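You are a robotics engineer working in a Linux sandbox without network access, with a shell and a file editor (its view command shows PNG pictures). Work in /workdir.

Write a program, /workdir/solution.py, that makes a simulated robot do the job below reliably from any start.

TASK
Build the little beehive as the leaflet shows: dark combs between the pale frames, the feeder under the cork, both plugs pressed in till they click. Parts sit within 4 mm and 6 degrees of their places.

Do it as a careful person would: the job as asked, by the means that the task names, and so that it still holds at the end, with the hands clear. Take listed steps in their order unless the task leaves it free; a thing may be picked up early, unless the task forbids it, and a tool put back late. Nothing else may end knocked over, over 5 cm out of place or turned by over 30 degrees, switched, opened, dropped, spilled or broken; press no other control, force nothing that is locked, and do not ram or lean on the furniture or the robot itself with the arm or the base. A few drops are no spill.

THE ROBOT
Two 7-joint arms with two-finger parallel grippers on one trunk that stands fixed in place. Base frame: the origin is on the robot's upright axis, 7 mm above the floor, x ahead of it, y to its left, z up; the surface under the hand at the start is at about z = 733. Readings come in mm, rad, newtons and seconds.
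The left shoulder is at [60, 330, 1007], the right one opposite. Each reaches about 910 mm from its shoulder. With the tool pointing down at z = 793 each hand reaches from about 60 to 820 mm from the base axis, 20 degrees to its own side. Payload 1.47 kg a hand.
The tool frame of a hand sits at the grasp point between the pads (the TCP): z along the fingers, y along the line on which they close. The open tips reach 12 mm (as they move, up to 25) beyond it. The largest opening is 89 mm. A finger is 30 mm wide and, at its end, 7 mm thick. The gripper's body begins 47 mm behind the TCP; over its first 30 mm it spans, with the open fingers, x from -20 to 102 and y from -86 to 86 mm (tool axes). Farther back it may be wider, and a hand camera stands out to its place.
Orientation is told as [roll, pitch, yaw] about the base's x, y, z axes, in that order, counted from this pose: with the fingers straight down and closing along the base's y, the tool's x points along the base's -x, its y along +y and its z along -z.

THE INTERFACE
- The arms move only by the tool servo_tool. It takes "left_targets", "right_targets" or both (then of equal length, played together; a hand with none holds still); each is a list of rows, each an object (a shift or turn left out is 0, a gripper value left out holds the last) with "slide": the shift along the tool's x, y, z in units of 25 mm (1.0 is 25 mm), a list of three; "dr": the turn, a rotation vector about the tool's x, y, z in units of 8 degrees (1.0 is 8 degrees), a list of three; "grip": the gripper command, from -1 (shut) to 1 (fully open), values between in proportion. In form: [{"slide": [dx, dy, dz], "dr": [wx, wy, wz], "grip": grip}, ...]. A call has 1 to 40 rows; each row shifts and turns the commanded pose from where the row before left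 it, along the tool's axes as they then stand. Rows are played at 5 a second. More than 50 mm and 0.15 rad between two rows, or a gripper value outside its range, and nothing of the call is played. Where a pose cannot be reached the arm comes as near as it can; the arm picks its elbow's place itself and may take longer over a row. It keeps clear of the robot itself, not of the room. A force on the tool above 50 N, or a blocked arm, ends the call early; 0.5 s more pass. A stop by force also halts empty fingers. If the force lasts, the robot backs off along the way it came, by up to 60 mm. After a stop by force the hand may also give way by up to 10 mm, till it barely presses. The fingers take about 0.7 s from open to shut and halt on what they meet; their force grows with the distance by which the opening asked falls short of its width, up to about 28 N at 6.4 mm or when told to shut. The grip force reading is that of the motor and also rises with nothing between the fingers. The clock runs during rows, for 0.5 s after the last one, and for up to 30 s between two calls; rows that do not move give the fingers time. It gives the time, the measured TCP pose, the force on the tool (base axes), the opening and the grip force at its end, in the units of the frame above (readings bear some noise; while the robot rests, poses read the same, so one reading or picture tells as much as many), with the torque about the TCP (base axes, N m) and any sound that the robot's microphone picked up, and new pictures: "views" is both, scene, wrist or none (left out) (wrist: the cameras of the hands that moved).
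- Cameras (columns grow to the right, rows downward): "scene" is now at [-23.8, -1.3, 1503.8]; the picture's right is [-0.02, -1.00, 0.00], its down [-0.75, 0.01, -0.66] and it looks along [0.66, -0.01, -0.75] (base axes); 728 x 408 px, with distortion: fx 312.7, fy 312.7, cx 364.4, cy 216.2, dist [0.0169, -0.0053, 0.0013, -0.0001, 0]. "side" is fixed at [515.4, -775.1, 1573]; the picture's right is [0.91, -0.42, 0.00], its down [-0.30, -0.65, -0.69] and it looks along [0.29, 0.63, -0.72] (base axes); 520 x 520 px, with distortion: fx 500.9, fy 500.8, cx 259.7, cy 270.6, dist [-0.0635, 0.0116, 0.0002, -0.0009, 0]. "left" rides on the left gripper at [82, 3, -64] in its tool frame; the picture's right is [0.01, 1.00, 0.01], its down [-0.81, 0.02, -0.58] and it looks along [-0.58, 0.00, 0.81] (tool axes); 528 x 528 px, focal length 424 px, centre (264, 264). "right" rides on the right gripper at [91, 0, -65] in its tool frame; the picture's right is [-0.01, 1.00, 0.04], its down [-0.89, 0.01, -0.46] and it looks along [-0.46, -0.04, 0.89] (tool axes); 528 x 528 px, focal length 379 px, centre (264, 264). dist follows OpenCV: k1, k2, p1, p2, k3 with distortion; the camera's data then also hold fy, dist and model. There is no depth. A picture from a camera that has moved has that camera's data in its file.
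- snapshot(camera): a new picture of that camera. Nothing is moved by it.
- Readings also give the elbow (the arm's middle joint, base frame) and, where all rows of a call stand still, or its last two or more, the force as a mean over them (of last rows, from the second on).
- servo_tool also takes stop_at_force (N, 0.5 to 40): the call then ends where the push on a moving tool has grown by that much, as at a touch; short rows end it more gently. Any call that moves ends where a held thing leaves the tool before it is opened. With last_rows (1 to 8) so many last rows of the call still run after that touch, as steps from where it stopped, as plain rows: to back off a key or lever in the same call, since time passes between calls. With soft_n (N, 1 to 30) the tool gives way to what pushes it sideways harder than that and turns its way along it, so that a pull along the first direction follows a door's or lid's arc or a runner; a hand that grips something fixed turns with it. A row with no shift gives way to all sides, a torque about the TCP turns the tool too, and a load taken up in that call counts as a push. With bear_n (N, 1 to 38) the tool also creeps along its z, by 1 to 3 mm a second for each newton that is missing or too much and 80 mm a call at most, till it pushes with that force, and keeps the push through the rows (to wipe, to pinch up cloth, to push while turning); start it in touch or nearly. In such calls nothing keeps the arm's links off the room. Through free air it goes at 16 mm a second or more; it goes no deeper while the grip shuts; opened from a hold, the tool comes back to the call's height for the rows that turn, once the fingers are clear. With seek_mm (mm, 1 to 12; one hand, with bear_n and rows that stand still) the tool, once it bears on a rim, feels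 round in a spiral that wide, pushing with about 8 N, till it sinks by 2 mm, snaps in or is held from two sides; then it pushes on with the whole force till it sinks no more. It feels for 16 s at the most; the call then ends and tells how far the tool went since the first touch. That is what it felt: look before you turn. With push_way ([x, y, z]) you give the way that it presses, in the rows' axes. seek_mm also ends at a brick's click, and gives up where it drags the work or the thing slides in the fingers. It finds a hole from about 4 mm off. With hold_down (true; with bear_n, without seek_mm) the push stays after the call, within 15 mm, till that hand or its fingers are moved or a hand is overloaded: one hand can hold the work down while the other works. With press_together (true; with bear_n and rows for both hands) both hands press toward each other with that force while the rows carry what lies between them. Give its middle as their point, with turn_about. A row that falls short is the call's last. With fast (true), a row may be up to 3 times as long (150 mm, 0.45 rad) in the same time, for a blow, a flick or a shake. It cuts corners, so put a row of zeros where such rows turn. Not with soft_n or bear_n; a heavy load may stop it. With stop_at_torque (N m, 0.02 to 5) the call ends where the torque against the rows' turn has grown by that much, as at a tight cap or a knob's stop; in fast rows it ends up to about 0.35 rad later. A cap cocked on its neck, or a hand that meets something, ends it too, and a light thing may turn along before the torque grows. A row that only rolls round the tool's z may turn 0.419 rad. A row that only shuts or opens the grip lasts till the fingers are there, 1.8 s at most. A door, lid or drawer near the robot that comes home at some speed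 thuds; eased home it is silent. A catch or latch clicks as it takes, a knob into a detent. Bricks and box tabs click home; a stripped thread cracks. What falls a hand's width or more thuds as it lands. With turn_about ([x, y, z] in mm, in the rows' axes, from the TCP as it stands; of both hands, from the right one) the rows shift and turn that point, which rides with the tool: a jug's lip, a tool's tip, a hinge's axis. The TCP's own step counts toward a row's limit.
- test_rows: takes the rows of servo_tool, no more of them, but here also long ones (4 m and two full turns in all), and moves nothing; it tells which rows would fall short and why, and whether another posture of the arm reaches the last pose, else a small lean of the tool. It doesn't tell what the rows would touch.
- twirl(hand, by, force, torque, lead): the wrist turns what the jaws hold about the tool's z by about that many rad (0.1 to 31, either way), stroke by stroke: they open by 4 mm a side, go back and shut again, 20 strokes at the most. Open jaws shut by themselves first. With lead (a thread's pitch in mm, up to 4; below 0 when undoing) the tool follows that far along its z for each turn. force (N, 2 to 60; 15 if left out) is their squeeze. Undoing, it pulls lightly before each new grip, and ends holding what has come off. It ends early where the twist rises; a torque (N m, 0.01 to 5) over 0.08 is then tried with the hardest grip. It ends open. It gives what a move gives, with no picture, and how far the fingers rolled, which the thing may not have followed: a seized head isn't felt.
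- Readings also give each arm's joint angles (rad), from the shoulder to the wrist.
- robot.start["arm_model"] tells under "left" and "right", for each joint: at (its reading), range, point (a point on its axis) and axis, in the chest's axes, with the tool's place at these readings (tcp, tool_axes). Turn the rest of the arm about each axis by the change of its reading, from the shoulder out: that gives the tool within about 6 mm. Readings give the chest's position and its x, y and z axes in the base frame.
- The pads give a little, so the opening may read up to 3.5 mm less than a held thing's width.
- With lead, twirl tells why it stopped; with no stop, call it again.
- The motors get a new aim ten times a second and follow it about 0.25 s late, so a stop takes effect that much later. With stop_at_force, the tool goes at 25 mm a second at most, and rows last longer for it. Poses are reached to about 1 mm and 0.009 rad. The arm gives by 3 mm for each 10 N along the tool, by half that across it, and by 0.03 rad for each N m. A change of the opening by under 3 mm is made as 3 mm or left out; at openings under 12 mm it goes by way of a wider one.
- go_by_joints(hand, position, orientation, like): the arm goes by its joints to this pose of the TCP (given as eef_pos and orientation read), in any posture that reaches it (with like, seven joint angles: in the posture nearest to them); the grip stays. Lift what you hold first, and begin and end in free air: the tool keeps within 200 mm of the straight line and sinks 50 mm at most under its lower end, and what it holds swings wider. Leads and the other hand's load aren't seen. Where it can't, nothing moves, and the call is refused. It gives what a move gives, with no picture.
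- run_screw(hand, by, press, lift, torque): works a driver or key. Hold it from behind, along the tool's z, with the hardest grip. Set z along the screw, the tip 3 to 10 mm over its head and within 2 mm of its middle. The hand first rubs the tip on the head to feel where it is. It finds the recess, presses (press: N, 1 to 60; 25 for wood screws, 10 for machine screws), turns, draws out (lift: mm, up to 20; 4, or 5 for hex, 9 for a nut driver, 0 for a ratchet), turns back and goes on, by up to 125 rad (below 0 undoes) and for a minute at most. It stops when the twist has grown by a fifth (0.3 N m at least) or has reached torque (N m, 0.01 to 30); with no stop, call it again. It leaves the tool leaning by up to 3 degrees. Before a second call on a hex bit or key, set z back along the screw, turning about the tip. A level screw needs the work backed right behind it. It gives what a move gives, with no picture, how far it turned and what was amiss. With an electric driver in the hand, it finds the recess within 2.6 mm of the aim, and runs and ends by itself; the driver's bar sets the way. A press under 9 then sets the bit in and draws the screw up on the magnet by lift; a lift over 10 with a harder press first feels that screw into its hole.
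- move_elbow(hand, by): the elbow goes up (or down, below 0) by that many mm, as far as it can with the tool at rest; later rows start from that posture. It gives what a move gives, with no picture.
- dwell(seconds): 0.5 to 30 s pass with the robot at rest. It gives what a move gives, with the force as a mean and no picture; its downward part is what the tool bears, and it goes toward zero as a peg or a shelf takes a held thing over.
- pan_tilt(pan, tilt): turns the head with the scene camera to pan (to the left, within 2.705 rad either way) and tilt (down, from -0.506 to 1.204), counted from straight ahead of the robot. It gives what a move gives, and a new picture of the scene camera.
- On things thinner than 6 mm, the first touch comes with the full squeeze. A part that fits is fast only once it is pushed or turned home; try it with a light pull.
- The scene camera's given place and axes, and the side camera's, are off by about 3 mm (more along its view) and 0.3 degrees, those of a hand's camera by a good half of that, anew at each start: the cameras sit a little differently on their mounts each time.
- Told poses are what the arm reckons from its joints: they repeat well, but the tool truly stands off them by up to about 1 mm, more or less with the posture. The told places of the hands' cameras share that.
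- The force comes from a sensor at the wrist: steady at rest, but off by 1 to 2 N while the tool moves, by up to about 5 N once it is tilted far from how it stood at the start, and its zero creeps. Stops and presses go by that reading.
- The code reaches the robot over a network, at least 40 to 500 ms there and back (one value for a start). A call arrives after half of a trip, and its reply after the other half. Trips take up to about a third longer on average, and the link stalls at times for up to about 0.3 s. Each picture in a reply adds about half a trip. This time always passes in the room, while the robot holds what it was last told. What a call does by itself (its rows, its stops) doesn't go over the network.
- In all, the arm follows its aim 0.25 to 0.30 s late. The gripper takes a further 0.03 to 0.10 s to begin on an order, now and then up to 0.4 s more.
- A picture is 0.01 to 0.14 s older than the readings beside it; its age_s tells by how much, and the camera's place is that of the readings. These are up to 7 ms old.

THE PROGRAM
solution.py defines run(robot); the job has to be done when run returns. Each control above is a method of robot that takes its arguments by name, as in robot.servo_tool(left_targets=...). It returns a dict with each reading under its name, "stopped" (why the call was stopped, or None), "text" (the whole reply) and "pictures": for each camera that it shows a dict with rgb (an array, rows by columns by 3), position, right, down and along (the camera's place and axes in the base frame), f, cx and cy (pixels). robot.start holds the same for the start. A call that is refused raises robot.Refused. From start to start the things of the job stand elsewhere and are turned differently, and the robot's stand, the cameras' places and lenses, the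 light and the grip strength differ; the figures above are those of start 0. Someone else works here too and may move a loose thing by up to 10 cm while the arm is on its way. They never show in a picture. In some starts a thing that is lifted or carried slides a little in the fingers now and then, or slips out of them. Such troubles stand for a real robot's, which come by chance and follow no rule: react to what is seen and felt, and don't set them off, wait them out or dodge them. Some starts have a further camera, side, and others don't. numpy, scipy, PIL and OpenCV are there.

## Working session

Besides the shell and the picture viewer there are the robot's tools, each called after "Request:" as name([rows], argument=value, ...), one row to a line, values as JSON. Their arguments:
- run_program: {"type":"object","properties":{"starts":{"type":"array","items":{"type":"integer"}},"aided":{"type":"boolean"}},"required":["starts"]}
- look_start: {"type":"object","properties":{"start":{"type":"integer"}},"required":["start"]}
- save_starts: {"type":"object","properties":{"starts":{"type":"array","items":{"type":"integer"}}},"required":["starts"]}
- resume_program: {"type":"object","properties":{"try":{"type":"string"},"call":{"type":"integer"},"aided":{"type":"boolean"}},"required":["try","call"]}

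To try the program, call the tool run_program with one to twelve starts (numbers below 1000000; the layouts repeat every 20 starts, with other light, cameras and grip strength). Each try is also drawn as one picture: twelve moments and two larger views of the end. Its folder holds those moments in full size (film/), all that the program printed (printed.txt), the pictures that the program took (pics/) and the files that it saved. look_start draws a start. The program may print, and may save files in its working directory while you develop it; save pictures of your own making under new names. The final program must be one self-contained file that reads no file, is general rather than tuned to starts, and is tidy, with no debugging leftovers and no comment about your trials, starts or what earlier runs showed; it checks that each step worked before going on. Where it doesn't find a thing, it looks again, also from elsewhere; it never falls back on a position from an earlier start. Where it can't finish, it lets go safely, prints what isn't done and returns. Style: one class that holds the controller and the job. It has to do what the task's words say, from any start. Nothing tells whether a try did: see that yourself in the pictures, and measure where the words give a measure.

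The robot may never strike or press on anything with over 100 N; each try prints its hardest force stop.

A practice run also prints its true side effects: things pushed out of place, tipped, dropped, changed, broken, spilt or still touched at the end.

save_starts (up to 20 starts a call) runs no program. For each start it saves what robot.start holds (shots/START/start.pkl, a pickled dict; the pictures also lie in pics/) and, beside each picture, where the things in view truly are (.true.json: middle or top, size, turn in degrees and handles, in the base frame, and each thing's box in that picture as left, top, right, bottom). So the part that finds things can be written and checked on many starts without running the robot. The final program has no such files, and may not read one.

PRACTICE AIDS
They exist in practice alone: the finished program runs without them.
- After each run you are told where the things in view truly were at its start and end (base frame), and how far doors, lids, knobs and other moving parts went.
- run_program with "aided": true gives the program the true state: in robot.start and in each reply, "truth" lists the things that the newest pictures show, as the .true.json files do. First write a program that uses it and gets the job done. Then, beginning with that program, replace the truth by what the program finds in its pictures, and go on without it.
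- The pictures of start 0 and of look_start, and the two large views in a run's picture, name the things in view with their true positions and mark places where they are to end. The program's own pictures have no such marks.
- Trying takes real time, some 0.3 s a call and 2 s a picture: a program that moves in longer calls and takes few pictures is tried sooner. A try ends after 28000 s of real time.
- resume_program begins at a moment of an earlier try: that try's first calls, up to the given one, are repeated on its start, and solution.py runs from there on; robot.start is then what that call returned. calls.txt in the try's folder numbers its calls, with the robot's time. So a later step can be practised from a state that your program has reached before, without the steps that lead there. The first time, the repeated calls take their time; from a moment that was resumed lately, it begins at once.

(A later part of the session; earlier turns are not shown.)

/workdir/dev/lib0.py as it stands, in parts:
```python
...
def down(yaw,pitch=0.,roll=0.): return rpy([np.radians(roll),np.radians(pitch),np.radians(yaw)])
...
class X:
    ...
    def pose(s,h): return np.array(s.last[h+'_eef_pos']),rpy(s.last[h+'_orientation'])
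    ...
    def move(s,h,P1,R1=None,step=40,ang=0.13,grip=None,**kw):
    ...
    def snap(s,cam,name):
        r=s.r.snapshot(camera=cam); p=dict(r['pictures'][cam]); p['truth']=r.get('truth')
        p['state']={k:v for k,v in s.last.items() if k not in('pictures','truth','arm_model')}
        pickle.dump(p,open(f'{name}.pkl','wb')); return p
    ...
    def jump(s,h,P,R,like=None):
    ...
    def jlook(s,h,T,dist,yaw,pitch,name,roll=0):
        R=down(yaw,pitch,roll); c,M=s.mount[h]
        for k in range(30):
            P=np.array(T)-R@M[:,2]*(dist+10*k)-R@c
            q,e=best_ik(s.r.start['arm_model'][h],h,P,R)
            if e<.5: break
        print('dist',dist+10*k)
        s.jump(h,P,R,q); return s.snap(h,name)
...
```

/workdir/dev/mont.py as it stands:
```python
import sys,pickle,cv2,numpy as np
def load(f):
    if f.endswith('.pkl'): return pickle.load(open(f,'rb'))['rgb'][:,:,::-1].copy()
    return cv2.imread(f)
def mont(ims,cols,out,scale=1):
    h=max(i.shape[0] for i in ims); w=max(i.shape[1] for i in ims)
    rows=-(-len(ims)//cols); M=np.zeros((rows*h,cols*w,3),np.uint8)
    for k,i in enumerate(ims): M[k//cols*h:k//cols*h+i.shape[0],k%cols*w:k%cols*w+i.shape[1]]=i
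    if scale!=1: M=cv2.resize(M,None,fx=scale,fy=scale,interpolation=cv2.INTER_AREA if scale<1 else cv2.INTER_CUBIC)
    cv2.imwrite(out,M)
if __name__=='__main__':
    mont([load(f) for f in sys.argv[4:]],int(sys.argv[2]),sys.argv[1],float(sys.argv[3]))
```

View /workdir/v/a.png

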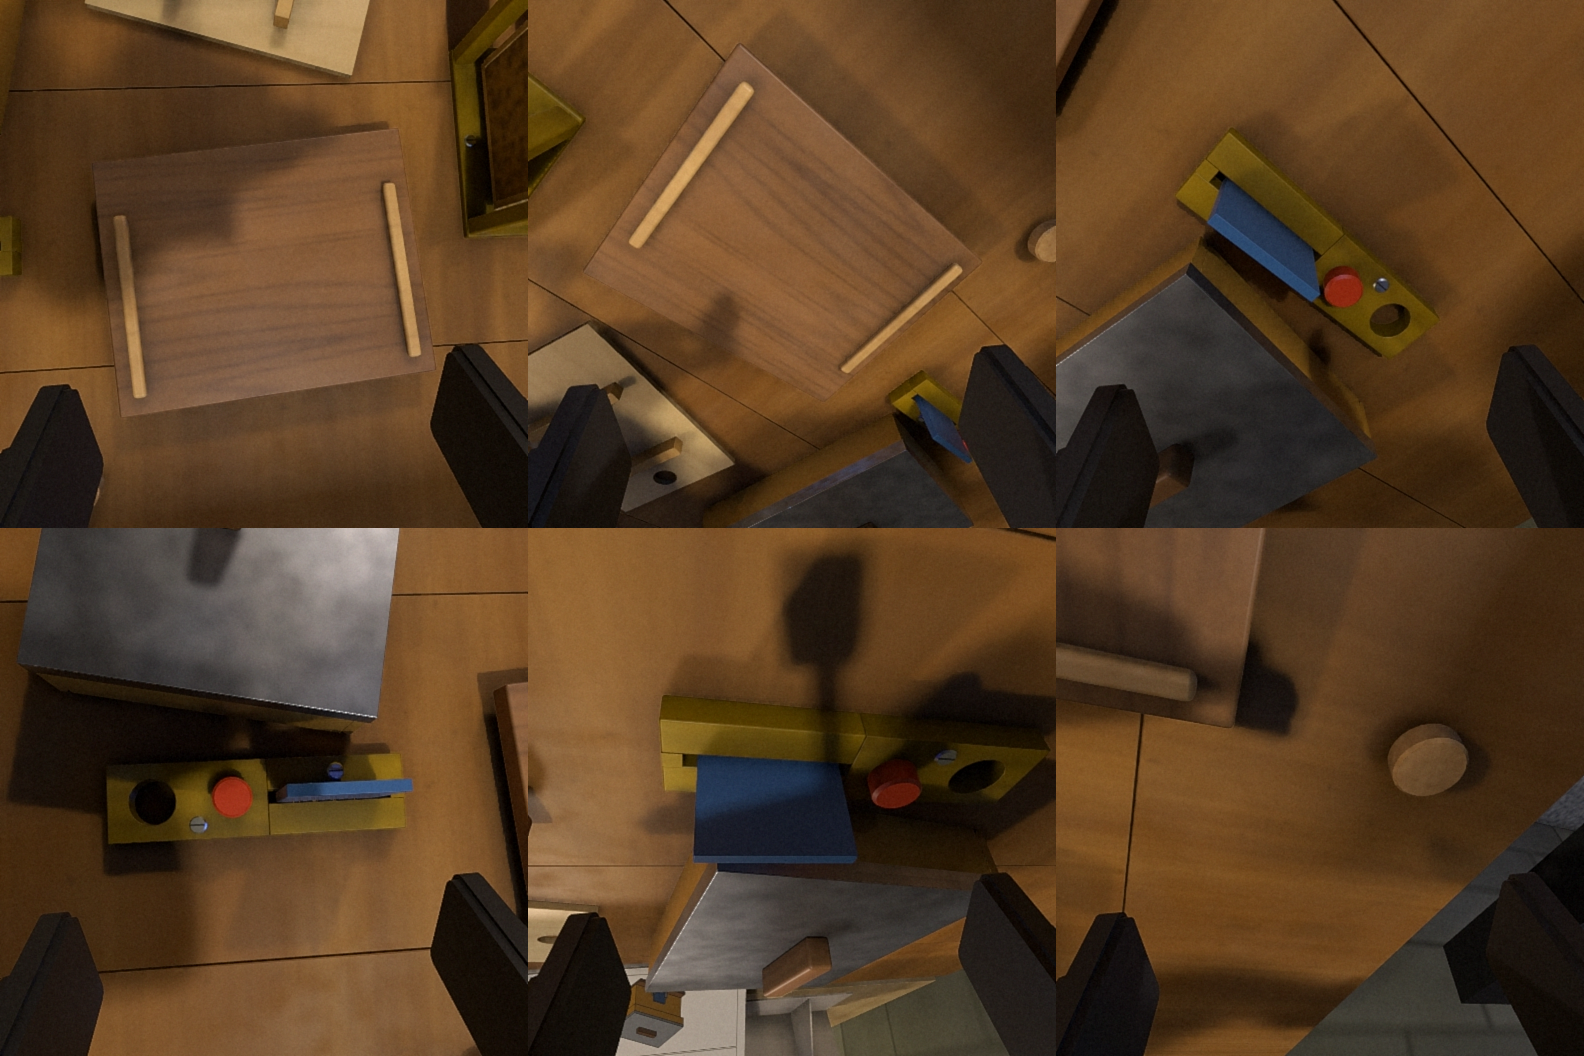

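View /workdir/v/b.png

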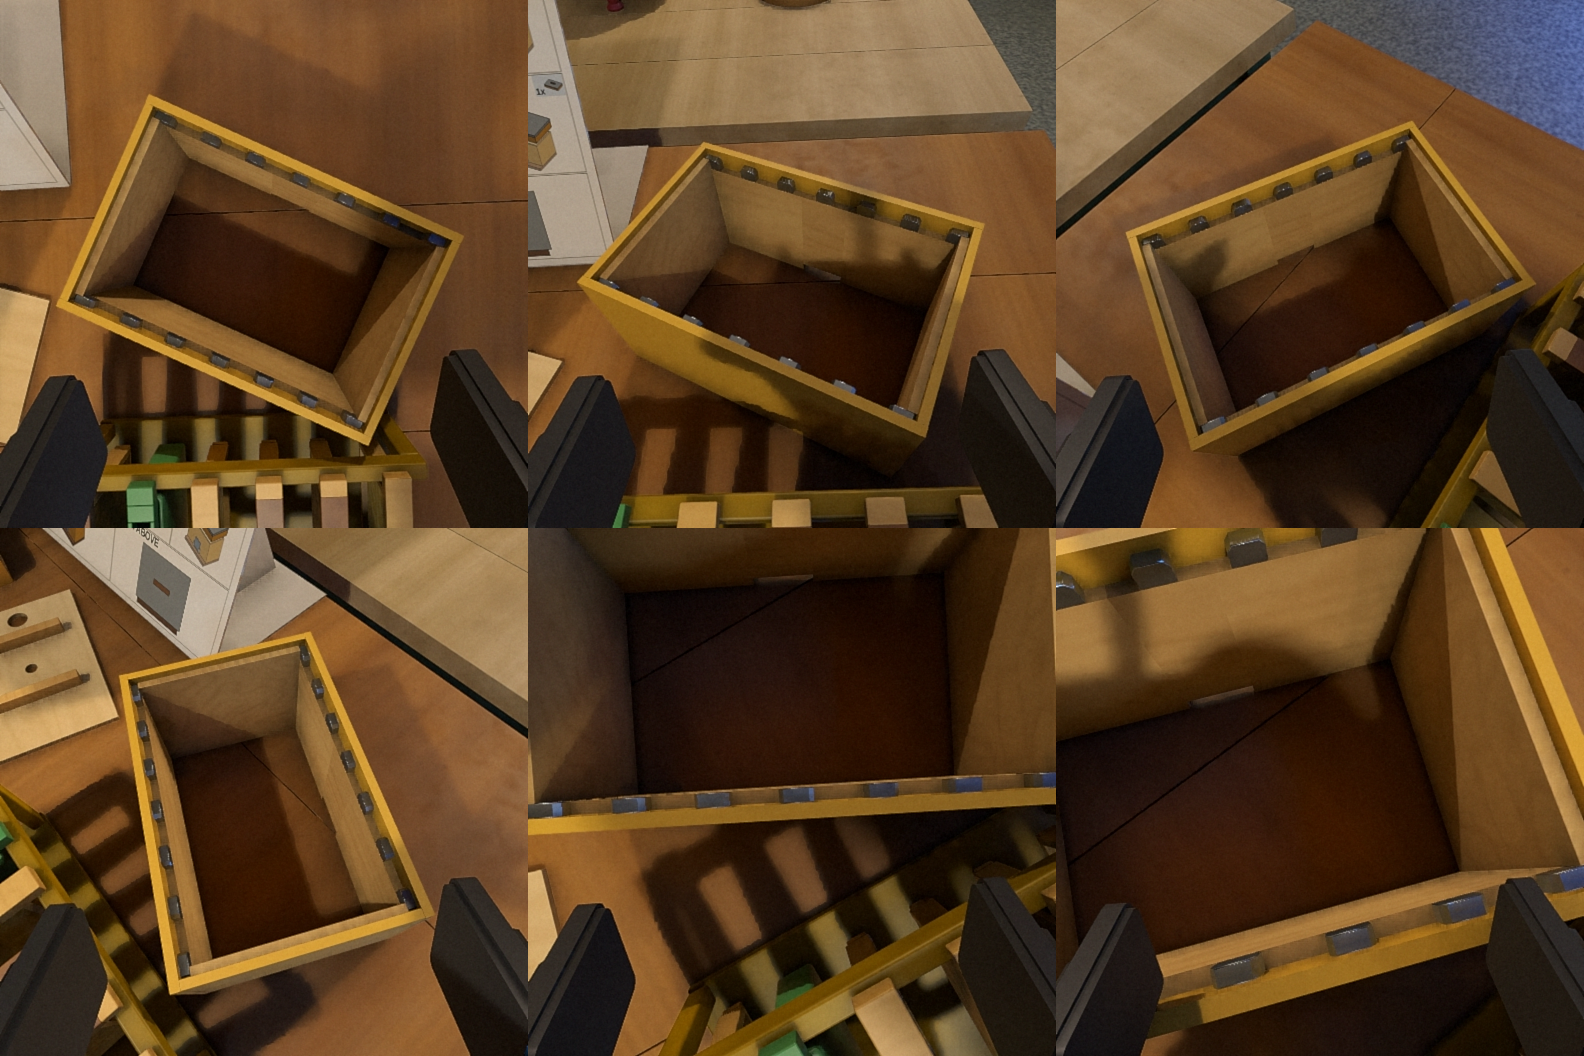

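```bash
cd /workdir; D=runs/006_start12; python3 dev/mont.py v/a.png 3 1 $D/rack{0,1,2}.pkl $D/crown{1,3}.pkl $D/roof2.pkl;  python3 dev/mont.py v/b.png 4 .75 $D/grip{1,2,3,4}.pkl
```

```text
(no output)
```

View /workdir/v/a.png

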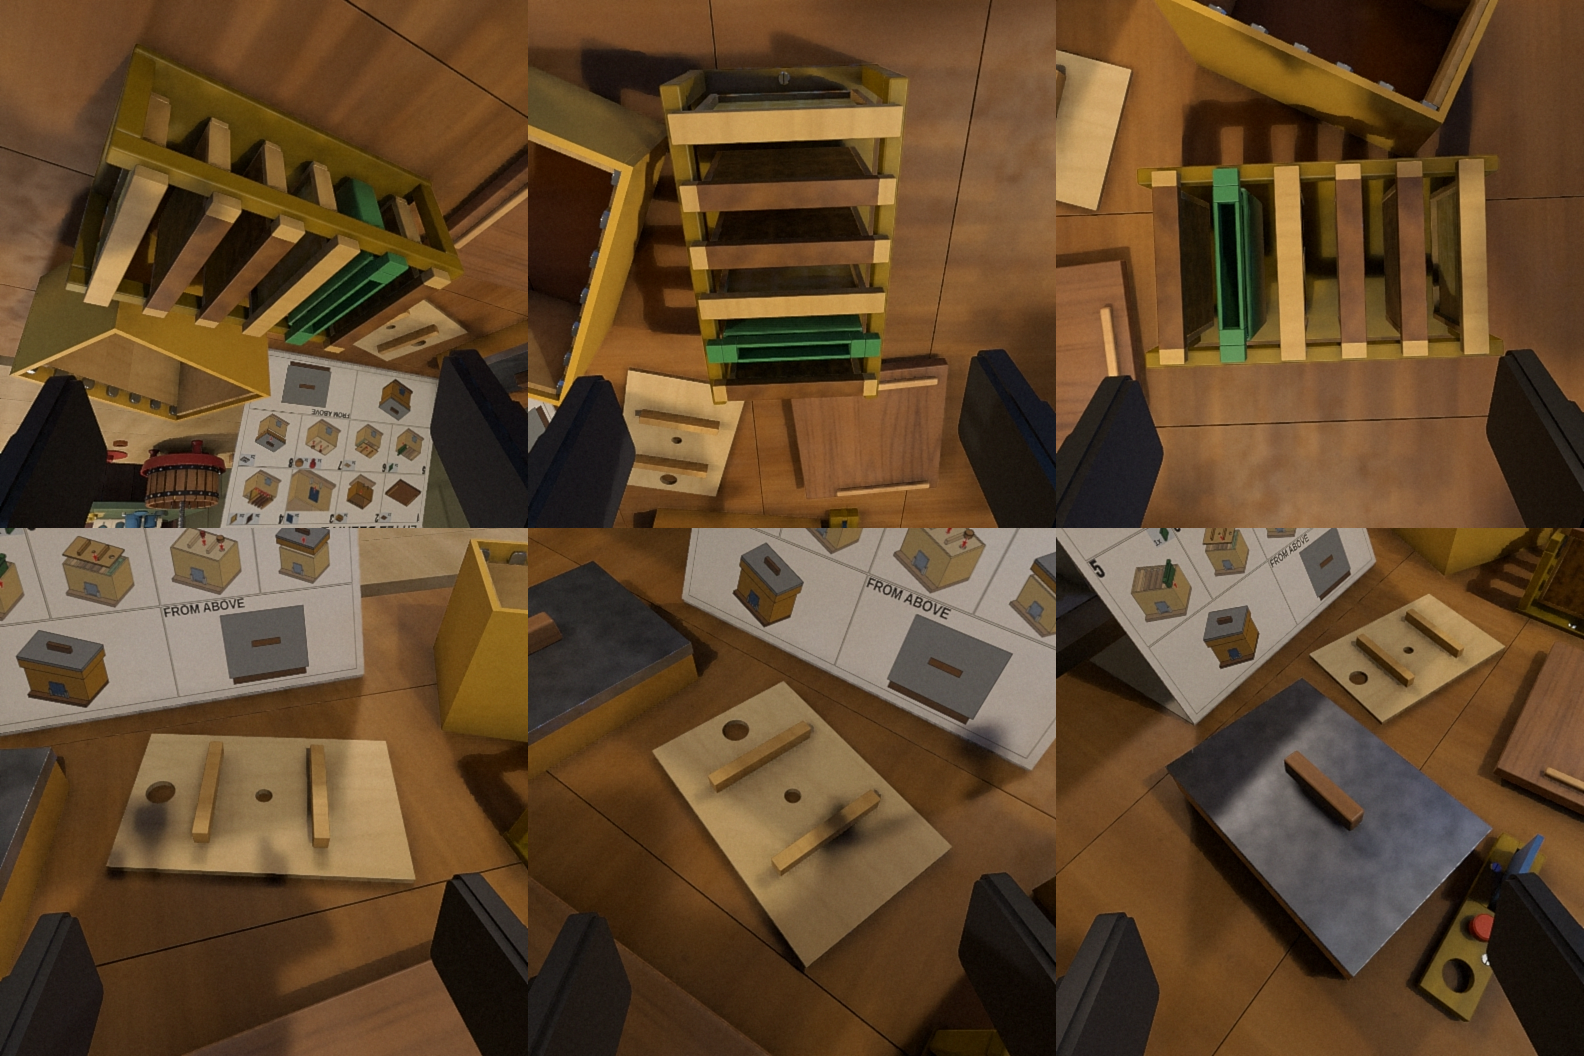

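View /workdir/v/b.png

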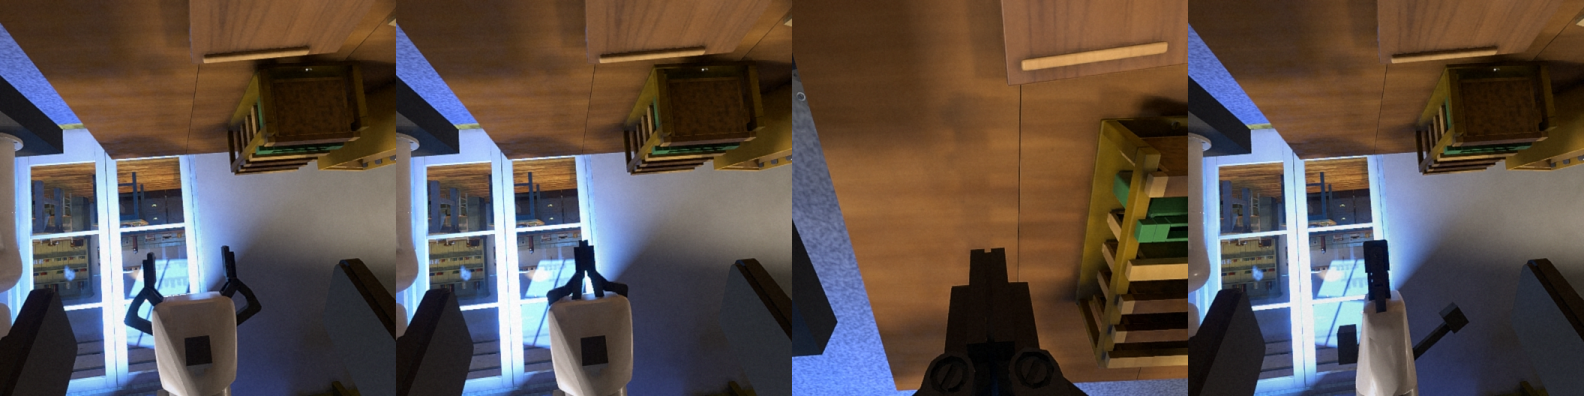

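```bash
cd /workdir
cat > dev/vis0.py <<'E'
import numpy as np, cv2, pickle
from scipy.spatial.transform import Rotation as Rot
np.set_printoptions(precision=2,suppress=True,linewidth=200)
def T(p=(0,0,0),yaw=0,R=None):
    M=np.eye(4); M[:3,3]=p; M[:3,:3]=Rot.from_euler('z',yaw,degrees=True).as_matrix() if R is None else R; return M
def ap(M,P): return np.asarray(P)@M[:3,:3].T+M[:3,3]
def view(f):
    p=pickle.load(open(f,'rb'))
    p['T']=T(p['position'],R=Rot.from_matrix(np.array([p['right'],p['down'],p['along']]).T).as_matrix())
    p['log']=cv2.GaussianBlur(np.log(p['rgb'].astype(np.float32)+25),(0,0),.6)
    return p
def proj(v,P,C=None):
    Q=ap(np.linalg.inv(v['T'] if C is None else C),P); return Q[...,:2]/Q[...,2:]*v['f']+[v['cx']-.5,v['cy']-.5]
def rectify(v,M,xr,yr,res=.25,plane='xy',d=0):
    X,Y=np.meshgrid(np.arange(xr[0],xr[1],res),np.arange(yr[1],yr[0],-res)); Z=0*X+d
    P=np.stack({'xy':[X,Y,Z],'xz':[X,Z,Y],'yz':[Z,X,Y]}[plane],-1)
    uv=proj(v,ap(M,P)).astype(np.float32)
    im=cv2.remap(v['rgb'][:,:,::-1],uv[...,0],uv[...,1],cv2.INTER_CUBIC)
    im=(255*(im/255.)**.7).astype(np.uint8)
    for x in range(int(np.ceil(xr[0]/10))*10,int(xr[1]),10):
        u=int(round((x-xr[0])/res)); cv2.putText(im,str(x),(u-8,10),0,.33,(255,255,0))
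        for y in range(int(np.ceil(yr[0]/10))*10,int(yr[1]),10):
            w=int(round((yr[1]-y)/res)); cv2.circle(im,(u,w),1,(255,255,0)); cv2.putText(im,str(y),(0,w+3),0,.33,(255,255,0))
    return im
E
cat > dev/t.py <<'E'
import sys; sys.path.insert(0,'dev')
from vis0 import *; from mont import mont
D='runs/006_start12/'
B=T([874,-286,732],62)
a=rectify(view(D+'body0.pkl'),B,(-130,130),(-95,95),.33,d=119)
b=rectify(view(D+'body1.pkl'),B,(-130,130),(-20,140),.33,'xz',d=-60)
c=rectify(view(D+'floor2.pkl'),T([563,53,732],93),(-130,130),(-100,100),.33,d=25)
d=rectify(view(D+'rack2.pkl'),T([648.5,-254.5,732],-92),(-130,130),(-100,100),.33,d=115)
mont([a,b,c,d],2,'v/a.png')
E
python3 dev/t.py
```

```text
(no output)
```

View /workdir/v/a.png

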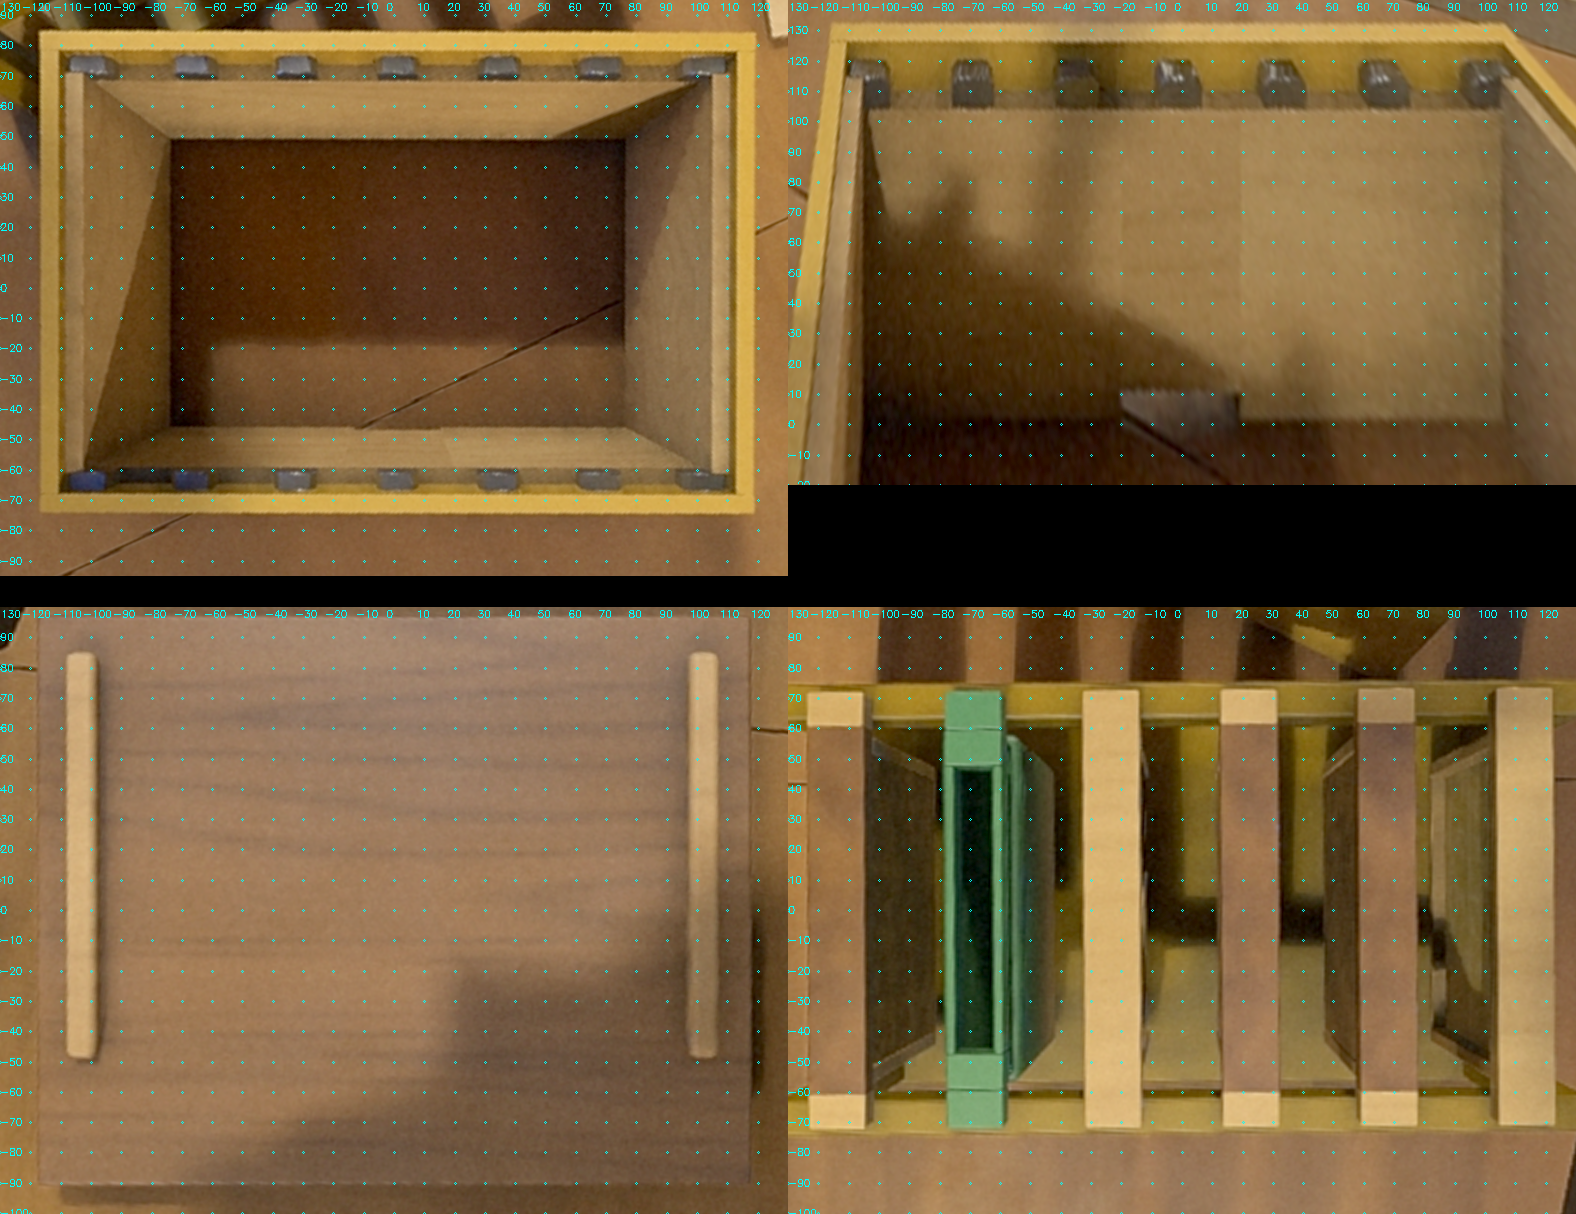

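```bash
cd /workdir; cat >> dev/vis0.py <<'E'
from scipy.optimize import least_squares
def seg(a,b,n): 
    t=((np.arange(n)+.5)/n*.9+.05)[:,None]; a=np.array(a,float); b=np.array(b,float)
    return np.hstack([a+(b-a)*t,np.tile((b-a)/np.linalg.norm(b-a),(n,1))])
def rect(x0,x1,y0,y1,z,nx,ny):
    return np.vstack([seg((x0,y0,z),(x1,y0,z),nx),seg((x1,y0,z),(x1,y1,z),ny),seg((x1,y1,z),(x0,y1,z),nx),seg((x0,y1,z),(x0,y0,z),ny)])
def posts(x0,x1,y0,y1,z0,z1,n): return np.vstack([seg((x,y,z0),(x,y,z1),n) for x in (x0,x1) for y in (y0,y1)])
def circ(x,y,z,r,n):
    a=np.arange(n)*2*np.pi/n
    return np.c_[x+r*np.cos(a),y+r*np.sin(a),0*a+z,-np.sin(a),np.cos(a),0*a]
def hidden(eye,P,boxes,m=.4):
    if len(boxes)==0: return np.zeros(len(P),bool)
    B=np.array(boxes,float).reshape(-1,3,2); B=np.sort(B,2); lo=B[:,:,0]+m; hi=B[:,:,1]-m
    d=(P-eye)[:,None,:]+1e-9
    a=(lo-eye)/d; b=(hi-eye)/d
    t0=np.minimum(a,b).max(2); t1=np.maximum(a,b).min(2)
    return ((t0<t1)&(t0<1)&(t1>0)).any(1)
def edge_find(v,uv,nrm,R):
    s=np.arange(-R-1,R+1.01,.25); tan=nrm[:,::-1]*[1,-1]; prof=0
    for k in (-1.5,0,1.5):
        g=(uv+tan*k)[:,None,:]+nrm[:,None,:]*s[None,:,None]; g=g.astype(np.float32)
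        prof=prof+cv2.remap(v['log'],g[...,0],g[...,1],cv2.INTER_CUBIC)/3
    d=prof[:,6:]-prof[:,:-6]; s=s[3:-3]
    mean=d.mean(2,keepdims=True); G=np.sqrt(mean[...,0]**2+4*((d-mean)**2).sum(2))
    pk=(G[:,1:-1]>=G[:,2:])&(G[:,1:-1]>G[:,:-2])
    sc=np.where(pk,np.sqrt(G[:,1:-1])*np.exp(-.5*(s[1:-1]/R)**2),0); i=sc.argmax(1)+1; r=np.arange(len(i))
    a,b,c=G[r,i-1],G[r,i],G[r,i+1]
    off=s[i]+.25*np.clip(.5*(a-c)/(a-2*b+c-1e-9),-.5,.5)
    return off,np.where(pk.any(1),b,0)
def bundle(models,obs,par,sig,radii=(5,4,3,2,2,1.5,1.5)):
    """models: name->fn(par)->(pose,edges,boxes); obs: (view,hand,name)"""
    keys=[k for k in par if sig.get(k,5)>0]; x0=np.array([par[k] for k in keys],float); x=x0.copy(); sg=np.array([sig.get(k,5) for k in keys])
    def cam(p,v,h): return v['T']@T([p[h+c] for c in 'xyz'],R=Rot.from_rotvec([p[h+c] for c in 'abc'],degrees=True).as_matrix())
    def pr(p,v,h,P): return (proj(v,P,cam(p,v,h))-263.5)*(1+p[h+'f']/100)+263.5
    for R in radii:
        p={**par,**dict(zip(keys,x))}; ms=[]
        for v,h,n in obs:
            M,E,B=models[n](p); C=cam(p,v,h)
            uv=pr(p,v,h,ap(M,E[:,:3])); t=pr(p,v,h,ap(M,E[:,:3]+E[:,3:]))-uv; t/=np.linalg.norm(t,axis=1)[:,None]; nr=t[:,::-1]*[1,-1]
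            ok=~hidden(ap(np.linalg.inv(M),C[:3,3]),E[:,:3],B)&(uv.min(1)>8)&(uv.max(1)<520)&~((uv[:,1]>335)&(abs(uv[:,0]-264)>150))
            off,g=edge_find(v,uv,nr,R); ok&=g>.03
            ms.append((ok,(uv+nr*off[:,None])[ok],nr[ok],np.minimum(1,g[ok]/.1)))
        def res(x):
            p={**par,**dict(zip(keys,x))}; out=[]; mm={n:models[n](p) for n in {o[2] for o in obs}}
            for (v,h,n),(ok,q,nr,w) in zip(obs,ms):
                M,E,B=mm[n]; out.append(((pr(p,v,h,ap(M,E[ok,:3]))-q)*nr).sum(1)*w)
            return np.concatenate(out+[(x-x0)/sg*.3])
        r=least_squares(res,x,loss='cauchy',f_scale=R/4,max_nfev=4); x=r.x
    p={**par,**dict(zip(keys,x))}; k=0; ims=[]
    for (v,h,n),(ok,q,nr,w) in zip(obs,ms):
        print(n,len(q),round(float(np.median(abs(r.fun[k:k+len(q)]))),2),end='; '); k+=len(q)
        im=cv2.resize(v['rgb'][:,:,::-1],None,fx=2,fy=2,interpolation=cv2.INTER_CUBIC); M,E,B=models[n](p)
        for a in pr(p,v,h,ap(M,E[ok,:3])): cv2.circle(im,tuple(np.round(a*2+.5).astype(int)),1,(255,255,0),-1)
        ims.append(im)
    print(); print({k:round(float(p[k]),2) for k in keys})
    return p,ims
E
cat > dev/meas.py <<'E'
import sys; sys.path.insert(0,'dev')
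from vis0 import *; from mont import mont
D='runs/006_start12/'
par={h+c:0 for h in 'LR' for c in 'xyzabcf'}; sig={h+c:s for h in 'LR' for c,s in zip('xyzabcf',(2,2,2,.2,.2,.2,float(sys.argv[1])))}
par.update(z=732, fx=563,fy=53,fa=93,fl=118,fw=94,ft=19,fc0=96,fc1=105,fy0=-51,fy1=80,fh=28)
def floor(p):
    l,w,t,c0,c1,y0,y1,h=[p['f'+k] for k in ('l','w','t','c0','c1','y0','y1','h')]
    return T([p['fx'],p['fy'],p['z']],p['fa']),np.vstack([rect(-l,l,-w,w,t,40,30),rect(-l,l,-w,w,0,30,20),rect(c0,c1,y0,y1,h,2,20),rect(-c1,-c0,y0,y1,h,2,20)]),[(-l,l,-w,w,0,t),(c0,c1,y0,y1,0,h),(-c1,-c0,y0,y1,0,h)]
par.update(bx=870,by=-284,ba=62,bl=118,bw=80,bh=119,bl1=112,bw1=74,bl2=106,bw2=66.5,bh1=113,bh2=98)
def body(p):
    l,w,h,l1,w1,l2,w2,h1,h2=[p['b'+k] for k in ('l','w','h','l1','w1','l2','w2','h1','h2')]
    E=[rect(-l,l,-w,w,h,40,30),rect(-l,l,-w,w,0,30,20),rect(-l1,l1,-w1,w1,h,40,30),rect(-l2,l2,-w2,w2,0,20,15),posts(-l,l,-w,w,0,h,10),posts(-l2,l2,-w2,w2,0,h2,10)]
    B=[]
    for s in (1,-1):
        E+=[seg((s*l2,-w2,h1),(s*l2,w2,h1),20),seg((-l2,s*w2,h2),(l2,s*w2,h2),40)]
        B+=[(-l,l,s*w1,s*w,0,h),(-l,l,s*w2,s*w,0,h2),(s*l1,s*l,-w,w,0,h),(s*l2,s*l,-w,w,0,h1)]
    return T([p['bx'],p['by'],p['z']],p['ba']),np.vstack(E),B
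par.update(cx=818,cy=50,ca=71,cl=111,cw=72.5,ct=6,c0=35,c1=45,cb=50,ch=20,cr=6.5,cR=11.5,cX=85)
def crown(p):
    l,w,t,c0,c1,b,h,r,R,X=[p['c'+k] for k in 'lwt01bhrRX']
    return T([p['cx'],p['cy'],p['z']],p['ca']),np.vstack([rect(-l,l,-w,w,t,40,30),rect(-l,l,-w,w,0,30,20),rect(c0,c1,-b,b,h,2,20),rect(-c1,-c0,-b,b,h,2,20),rect(c0,c1,-b,b,t,2,20),rect(-c1,-c0,-b,b,t,2,20),circ(0,0,t,r,16),circ(X,0,t,R,20)]),[(-l,l,-w,w,0,t),(c0,c1,-b,b,0,h),(-c1,-c0,-b,b,0,h)]
par.update(rx=775,ry=321,ra=-13,rl=128,rw=89,rt=47,ru=40,rb=39,rc=9,rh=67,rL=126,rW=88)
def roof(p):
    l,w,t,u,b,c,h,L,W=[p['r'+k] for k in 'lwtubchLW']
    return T([p['rx'],p['ry'],p['z']],p['ra']),np.vstack([rect(-l,l,-w,w,t,40,30),rect(-l,l,-w,w,u,30,20),rect(-L,L,-W,W,0,30,20),rect(-b,b,-c,c,h,15,4),rect(-b,b,-c,c,t,15,4),posts(-b,b,-c,c,t,h,3)]),[(-l,l,-w,w,u,t),(-L,L,-W,W,0,t),(-b,b,-c,c,0,h)]
par.update(kx=648.5,ky=-254.5,ka=-92,kp=45.6,kw=9.5,kl=72.5,kh=115,kL=133,kW=77,kV=64,kH=103)
def rack(p):
    P,w,l,h,L,W,V,H=[p['k'+k] for k in 'pwlhLWVH']
    return T([p['kx'],p['ky'],p['z']],p['ka']),np.vstack([rect((i-2.5)*P-w,(i-2.5)*P+w,-l,l,h,4,20) for i in range(6)]+[rect(-L,L,V,W,H,30,3),rect(-L,L,-W,-V,H,30,3)]),[((i-2.5)*P-w,(i-2.5)*P+w,-l,l,H,h) for i in range(6)]
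par.update(sx=596,sy=282,sa=-92,sl=29.6,sw=3,sh=57.5,px=598,py=337,pr=11,ph=27)
def small(p):
    l,w,h=[p['s'+k] for k in 'lwh']
    return T([p['sx'],p['sy'],p['z']],p['sa']),np.vstack([rect(-l,l,-w,w,h,15,2),posts(-l,l,-w,w,20,h,8)]),[(-l,l,-w,w,0,h)]
def plug(p): return T([p['px'],p['py'],p['z']]),circ(0,0,p['ph'],p['pr'],30),[]
models=dict(floor=floor,body=body,crown=crown,roof=roof,rack=rack,small=small,plug=plug)
obs=[(view(D+f'{f}{i}.pkl'),h,n) for f,h,n,r in [('floor','L','floor',range(5)),('rack','R','floor',[1,3,4]),('body','R','body',range(6)),('crown','L','crown',range(1,4)),('roof','L','crown',[2]),('rack','R','crown',[1]),('roof','L','roof',range(4)),('hold','L','roof',[0,1,5]),('rack','R','rack',range(6)),('hold','L','small',range(6)),('hold','L','plug',range(6))] for i in r]
p,ims=bundle(models,obs,par,sig)
pickle.dump(p,open('dev/meas.pkl','wb'))
mont([ims[i][130:900,130:900] for i in (9,16,21,27)],2,'v/a.png')
E
time python3 dev/meas.py 1;  python3 dev/meas.py 0
```

```text
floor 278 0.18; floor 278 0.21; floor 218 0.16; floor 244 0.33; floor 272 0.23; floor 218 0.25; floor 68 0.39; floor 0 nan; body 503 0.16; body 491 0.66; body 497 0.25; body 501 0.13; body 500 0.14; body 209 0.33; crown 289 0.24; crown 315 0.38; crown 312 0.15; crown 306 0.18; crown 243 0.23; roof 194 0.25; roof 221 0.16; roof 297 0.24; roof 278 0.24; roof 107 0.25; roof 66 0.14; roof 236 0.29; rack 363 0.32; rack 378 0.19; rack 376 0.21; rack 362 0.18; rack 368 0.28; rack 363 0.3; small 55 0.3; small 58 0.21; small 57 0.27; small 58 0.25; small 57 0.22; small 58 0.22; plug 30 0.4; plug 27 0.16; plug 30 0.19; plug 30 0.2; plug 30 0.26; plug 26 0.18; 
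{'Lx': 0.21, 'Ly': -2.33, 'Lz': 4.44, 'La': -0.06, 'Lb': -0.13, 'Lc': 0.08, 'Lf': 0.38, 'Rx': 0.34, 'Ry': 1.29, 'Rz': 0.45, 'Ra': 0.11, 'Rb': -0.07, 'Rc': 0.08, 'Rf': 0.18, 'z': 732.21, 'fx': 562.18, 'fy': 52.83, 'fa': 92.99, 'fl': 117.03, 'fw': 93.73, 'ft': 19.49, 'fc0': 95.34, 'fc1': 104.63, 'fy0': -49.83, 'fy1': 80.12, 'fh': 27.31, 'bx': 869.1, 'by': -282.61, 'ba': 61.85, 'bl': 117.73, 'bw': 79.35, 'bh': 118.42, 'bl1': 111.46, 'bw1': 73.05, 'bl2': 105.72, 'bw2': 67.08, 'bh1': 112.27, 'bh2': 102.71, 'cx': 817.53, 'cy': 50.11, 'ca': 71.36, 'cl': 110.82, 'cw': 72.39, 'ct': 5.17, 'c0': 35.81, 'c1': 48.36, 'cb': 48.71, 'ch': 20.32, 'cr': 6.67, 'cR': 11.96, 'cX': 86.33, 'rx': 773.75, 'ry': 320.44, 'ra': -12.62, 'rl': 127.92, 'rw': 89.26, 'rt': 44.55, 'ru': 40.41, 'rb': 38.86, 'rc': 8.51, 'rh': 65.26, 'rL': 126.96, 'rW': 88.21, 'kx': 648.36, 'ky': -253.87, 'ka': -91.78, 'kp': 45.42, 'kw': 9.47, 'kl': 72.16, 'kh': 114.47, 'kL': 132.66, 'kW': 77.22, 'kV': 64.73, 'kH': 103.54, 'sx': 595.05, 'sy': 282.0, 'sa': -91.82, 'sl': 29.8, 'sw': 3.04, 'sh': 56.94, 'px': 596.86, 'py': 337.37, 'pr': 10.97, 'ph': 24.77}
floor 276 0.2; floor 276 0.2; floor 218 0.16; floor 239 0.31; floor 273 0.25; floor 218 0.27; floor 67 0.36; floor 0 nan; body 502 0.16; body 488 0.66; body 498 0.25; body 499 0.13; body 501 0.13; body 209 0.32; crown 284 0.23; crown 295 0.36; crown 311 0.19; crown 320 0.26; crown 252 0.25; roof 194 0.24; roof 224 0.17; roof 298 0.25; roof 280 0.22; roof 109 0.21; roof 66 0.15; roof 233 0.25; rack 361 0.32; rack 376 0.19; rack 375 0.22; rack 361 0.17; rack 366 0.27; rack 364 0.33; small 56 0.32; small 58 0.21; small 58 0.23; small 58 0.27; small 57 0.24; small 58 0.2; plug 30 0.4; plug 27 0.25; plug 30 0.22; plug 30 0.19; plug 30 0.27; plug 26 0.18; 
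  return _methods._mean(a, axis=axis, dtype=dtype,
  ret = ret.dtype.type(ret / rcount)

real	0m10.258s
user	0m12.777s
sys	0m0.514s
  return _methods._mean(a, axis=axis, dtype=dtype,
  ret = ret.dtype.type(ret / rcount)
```

```bash
cd /workdir
cat dev/lib0.py > solution.py; cat >> solution.py <<'E'
def G(w): return w/44.5-1
def run(robot):
    x=X(robot)
    L,R='left','right'
    def grip(h,w):
        x.last=robot.servo_tool(**{h+'_targets':[{'grip':G(w)},{},{}]}); print('grip',w,x.last[h+'_finger_gap'],x.last[h+'_grasp_force'],x.last[h+'_ft_force'],x.last[h+'_torque'],x.last['stopped'])
    def feel(h,n):
        x.last=robot.dwell(seconds=.5); print('FEEL',n,x.last[h+'_eef_pos'],x.last[h+'_orientation'],x.last[h+'_ft_force'],x.last[h+'_torque'],x.last[h+'_finger_gap'],[(k,v) for k,v in x.last.items() if 'sound' in k])
    def rel(h,d,**kw): x.move(h,x.pose(h)[0]+d,**kw)
    def tr(n,cam,f):
        p=x.snap(cam,f); print('TRUTH',[t for t in p['truth'] if n in t['name']])
    x.jump(L,[420,380,900],down(180))
    for w in (0,20,40,60,89):
        grip(L,w); x.move(L,[420,380,765]); x.move(L,[420,380,735],step=1,stop_at_force=3); feel(L,'touch'); rel(L,[0,0,30])
    print(x.last['text'])
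    # slide
    Q=down(-2,-15); x.jump(L,[560,282,900],Q); grip(L,75); x.move(L,[579,282,798],Q,step=20); grip(L,0); rel(L,[0,0,100],step=10); feel(L,'slide'); tr('slide',L,'slide0')
    x.jump(L,[500,50,950],down(90,-15)); x.jlook(R,[500,65,910],170,270,110,'slide1'); x.jlook(R,[500,65,910],260,220,110,'slide2');x.jlook(R,[500,65,910],260,270,110,'slide3')
    x.jump(L,[579,282,900],Q); x.move(L,[579,282,820],Q); x.move(L,[579,282,798],Q,step=3,stop_at_force=4); grip(L,75); rel(L,[0,0,100])
    for n,P in (('red',[597,337.3,773]),('cork',None)):
        if P is None:
            x.jump(L,[414,201,880],down(180)); t=[t for t in x.snap('scene','sc')['truth'] if 'cork' in t['name']]; print(t)
            t=[t for t in x.snap(L,'sc2')['truth'] if 'cork' in t['name']]; print(t)
            P=[*t[0]['centre'][:2],766]
        P=np.array(P,float); Q=down(90)
        x.jump(L,P+[0,0,120],Q); grip(L,50); x.move(L,P,Q,step=15,stop_at_force=5); grip(L,0); rel(L,[0,0,120],step=15); feel(L,n); tr(n,L,n+'0')
        x.jump(L,[500,50,950],down(90,0)); x.jlook(R,[500,50,925],150,270,110,n+'1'); x.jlook(R,[500,65,910],260,270,110,n+'2')
        x.jump(L,P+[0,0,120],Q); x.move(L,P,Q,step=15,stop_at_force=5); grip(L,50); rel(L,[0,0,120])
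    # roof
    Q=down(180-12.6,25); P=np.array([767,322,802.]); x.jump(L,P+[0,0,120],Q); grip(L,45); x.move(L,P,Q,step=15,stop_at_force=5); grip(L,0); rel(L,[0,0,100],step=10); feel(L,'roof'); tr('roof',L,'roof0')
    x.move(L,[650,200,1100],down(160,55)); x.jlook(R,[700,170,1060],380,260,140,'roof1')
    x.move(L,P+[0,0,50],Q); x.move(L,P,Q,step=5,stop_at_force=8); grip(L,50); rel(L,[-50,0,120])
    x.jump(L,[450,350,1000],down(180))
    # frame and feeder
    for n,P in (('dark',[652,-140.3,858]),('feeder',[650.5,-185.7,858])):
        P=np.array(P); Q=down(178.2); x.jump(R,P+[0,0,100],Q); grip(R,36); x.move(R,P,Q,step=15,stop_at_force=5); grip(R,0); rel(R,[0,0,130],step=10); feel(R,n); tr(n,R,n+'0')
        x.move(R,[520,-120,1000],down(180)); x.jlook(L,[520,-120,940],220,90,110,n+'1'); x.move(R,[520,-120,1000],down(90)); x.snap(L,n+'2'); 
        x.move(R,P+[0,0,130],Q); x.move(R,P,Q,step=15,stop_at_force=5); grip(R,36); rel(R,[0,0,100])
    # floor
    x.jump(L,[450,350,1000],down(180))
    P=np.array([552,-48,778.]); Q=down(183); x.jump(R,P+[0,0,150],Q); grip(R,25); x.move(R,P,Q,step=15,stop_at_force=5); grip(R,0); feel(R,'floor'); rel(R,[0,0,5],step=1); feel(R,'floor'); tr('floor','scene','floor0')
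    x.move(R,[470,-120,782],Q,step=10); feel(R,'floor'); tr('floor','scene','floor1')
    x.move(R,[370,-100,782],down(130),step=10,ang=.05); feel(R,'floor'); tr('floor','scene','floor2')
    rel(R,[0,0,25],step=3); feel(R,'floor'); tr('floor','scene','floor3'); rel(R,[0,0,-29],step=3); grip(R,30); rel(R,[0,0,200])
    # body
    x.jlook(R,[874,-286,830],310,180,28,'body0'); tr('body',R,'body0')
    Q=down(180+61.85,30); P=np.array([804.6,-248,836.]); x.jump(R,P+[0,0,80],Q); grip(R,45); x.move(R,P,Q,step=15,stop_at_force=5); grip(R,0); tr('body',R,'body1'); rel(R,[0,0,40],step=5); feel(R,'body'); tr('body',R,'body2'); x.snap('side','body2s')
    x.move(R,[770,-248,1010],Q,step=15);  x.move(R,[600,-150,1010],down(160,30),step=15,ang=.08); feel(R,'body'); tr('body',R,'body3')
    x.move(R,[500,-100,1010],down(330,30),step=15,ang=.08); feel(R,'body'); tr('body',R,'body4')
    x.jlook(L,[570,35,915],190,70,80,'guide0'); x.jlook(L,[570,35,915],190,110,100,'guide1'); x.jlook(L,[570,35,915],230,60,50,'guide2'); tr('body',L,'guide3')
    print('\n'*5,' '*2000,'.')
E
```

```text
(no output)
```

Request:
run_program(starts=[12], aided=true)

```text
start 12: the program ran to its end; ended at 344 s after 174 calls; force stops 0; side effects: hive body is still touched; picture: runs/007_start12/film.png
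truly, at the start (base frame, mm): hive floor middle [563.0, 53.0, 747.0], turned 93.0 degrees; yellow hive body middle [874.0, -286.0, 791.0], turned 62.0 degrees; pale wax frame middle [645.0, -368.0, 797.0], turned -92.0 degrees; dark comb frame middle [652.0, -140.0, 797.0], turned -92.0 degrees; dark comb frame middle [647.0, -323.0, 797.0], turned -92.0 degrees; dark comb frame middle [648.0, -277.0, 797.0], turned -92.0 degrees; pale wax frame middle [650.0, -232.0, 797.0], turned -92.0 degrees; green feeder middle [651.0, -186.0, 797.0], turned -92.0 degrees; crown board middle [818.0, 50.0, 742.0], turned 71.0 degrees; blue entrance slide middle [596.0, 282.0, 761.0], turned -92.0 degrees; zinc hive roof middle [775.0, 321.0, 766.0], turned -13.0 degrees; cork bung middle [414.0, 201.0, 741.0], turned -67.0 degrees; red cell plug middle [598.0, 337.0, 746.0], turned -92.0 degrees
truly, at the end (base frame, mm): hive floor middle [474.0, -10.0, 747.0], turned 99.0 degrees; yellow hive body middle [538.0, -33.0, 955.0], turned 150.0 degrees; pale wax frame middle [645.0, -368.0, 797.0], turned -92.0 degrees; dark comb frame middle [655.0, -135.0, 797.0], turned -96.0 degrees; dark comb frame middle [647.0, -323.0, 797.0], turned -92.0 degrees; dark comb frame middle [648.0, -277.0, 797.0], turned -92.0 degrees; pale wax frame middle [650.0, -232.0, 797.0], turned -92.0 degrees; green feeder middle [653.0, -193.0, 797.0], turned -91.0 degrees; crown board middle [818.0, 50.0, 742.0], turned 71.0 degrees; blue entrance slide middle [596.0, 283.0, 761.0], turned -92.0 degrees; zinc hive roof middle [775.0, 320.0, 766.0], turned -13.0 degrees; cork bung middle [473.0, 203.0, 741.0], turned -70.0 degrees; red cell plug middle [598.0, 339.0, 746.0], turned -92.0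 degrees
.19 0.02 0.02] like [-0.32  0.54  0.25  2.29  1.81  1.55 -2.85] q [-0.323, 0.536, 0.244, 2.292, 1.813, 1.546, -2.852] None t 340.8
dist 230
jump left [ 619.65  102.48 1023.  ] err [ 0.05 -0.38  0.1 ] [-0.22  0.02 -0.25] like [ 0.04  0.73  0.08  1.02  0.74  1.76 -1.98] q [0.047, 0.74, 0.065, 1.004, 0.747, 1.775, -1.977] None t 343.5
TRUTH [{'name': 'yellow hive body', 'centre': [538.0, -33.0, 955.0], 'size': [236.0, 169.0, 119.0], 'yaw': 150.0, 'tilt': 2, 'foot_top_z': [892.0, 1018.0]}]





                                                                                                                                                                                                                                                                                                                                                                                                                                                                                                                                                                                                                                                                                                                                                                                                                                                                                                                                                                                                                                                                                                                                                                                                                                                                                                                                                                                                                                                                                                                                                                                                                                                                                                                                                                                                                                                                                                                                                                       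                                                                                                           .
```

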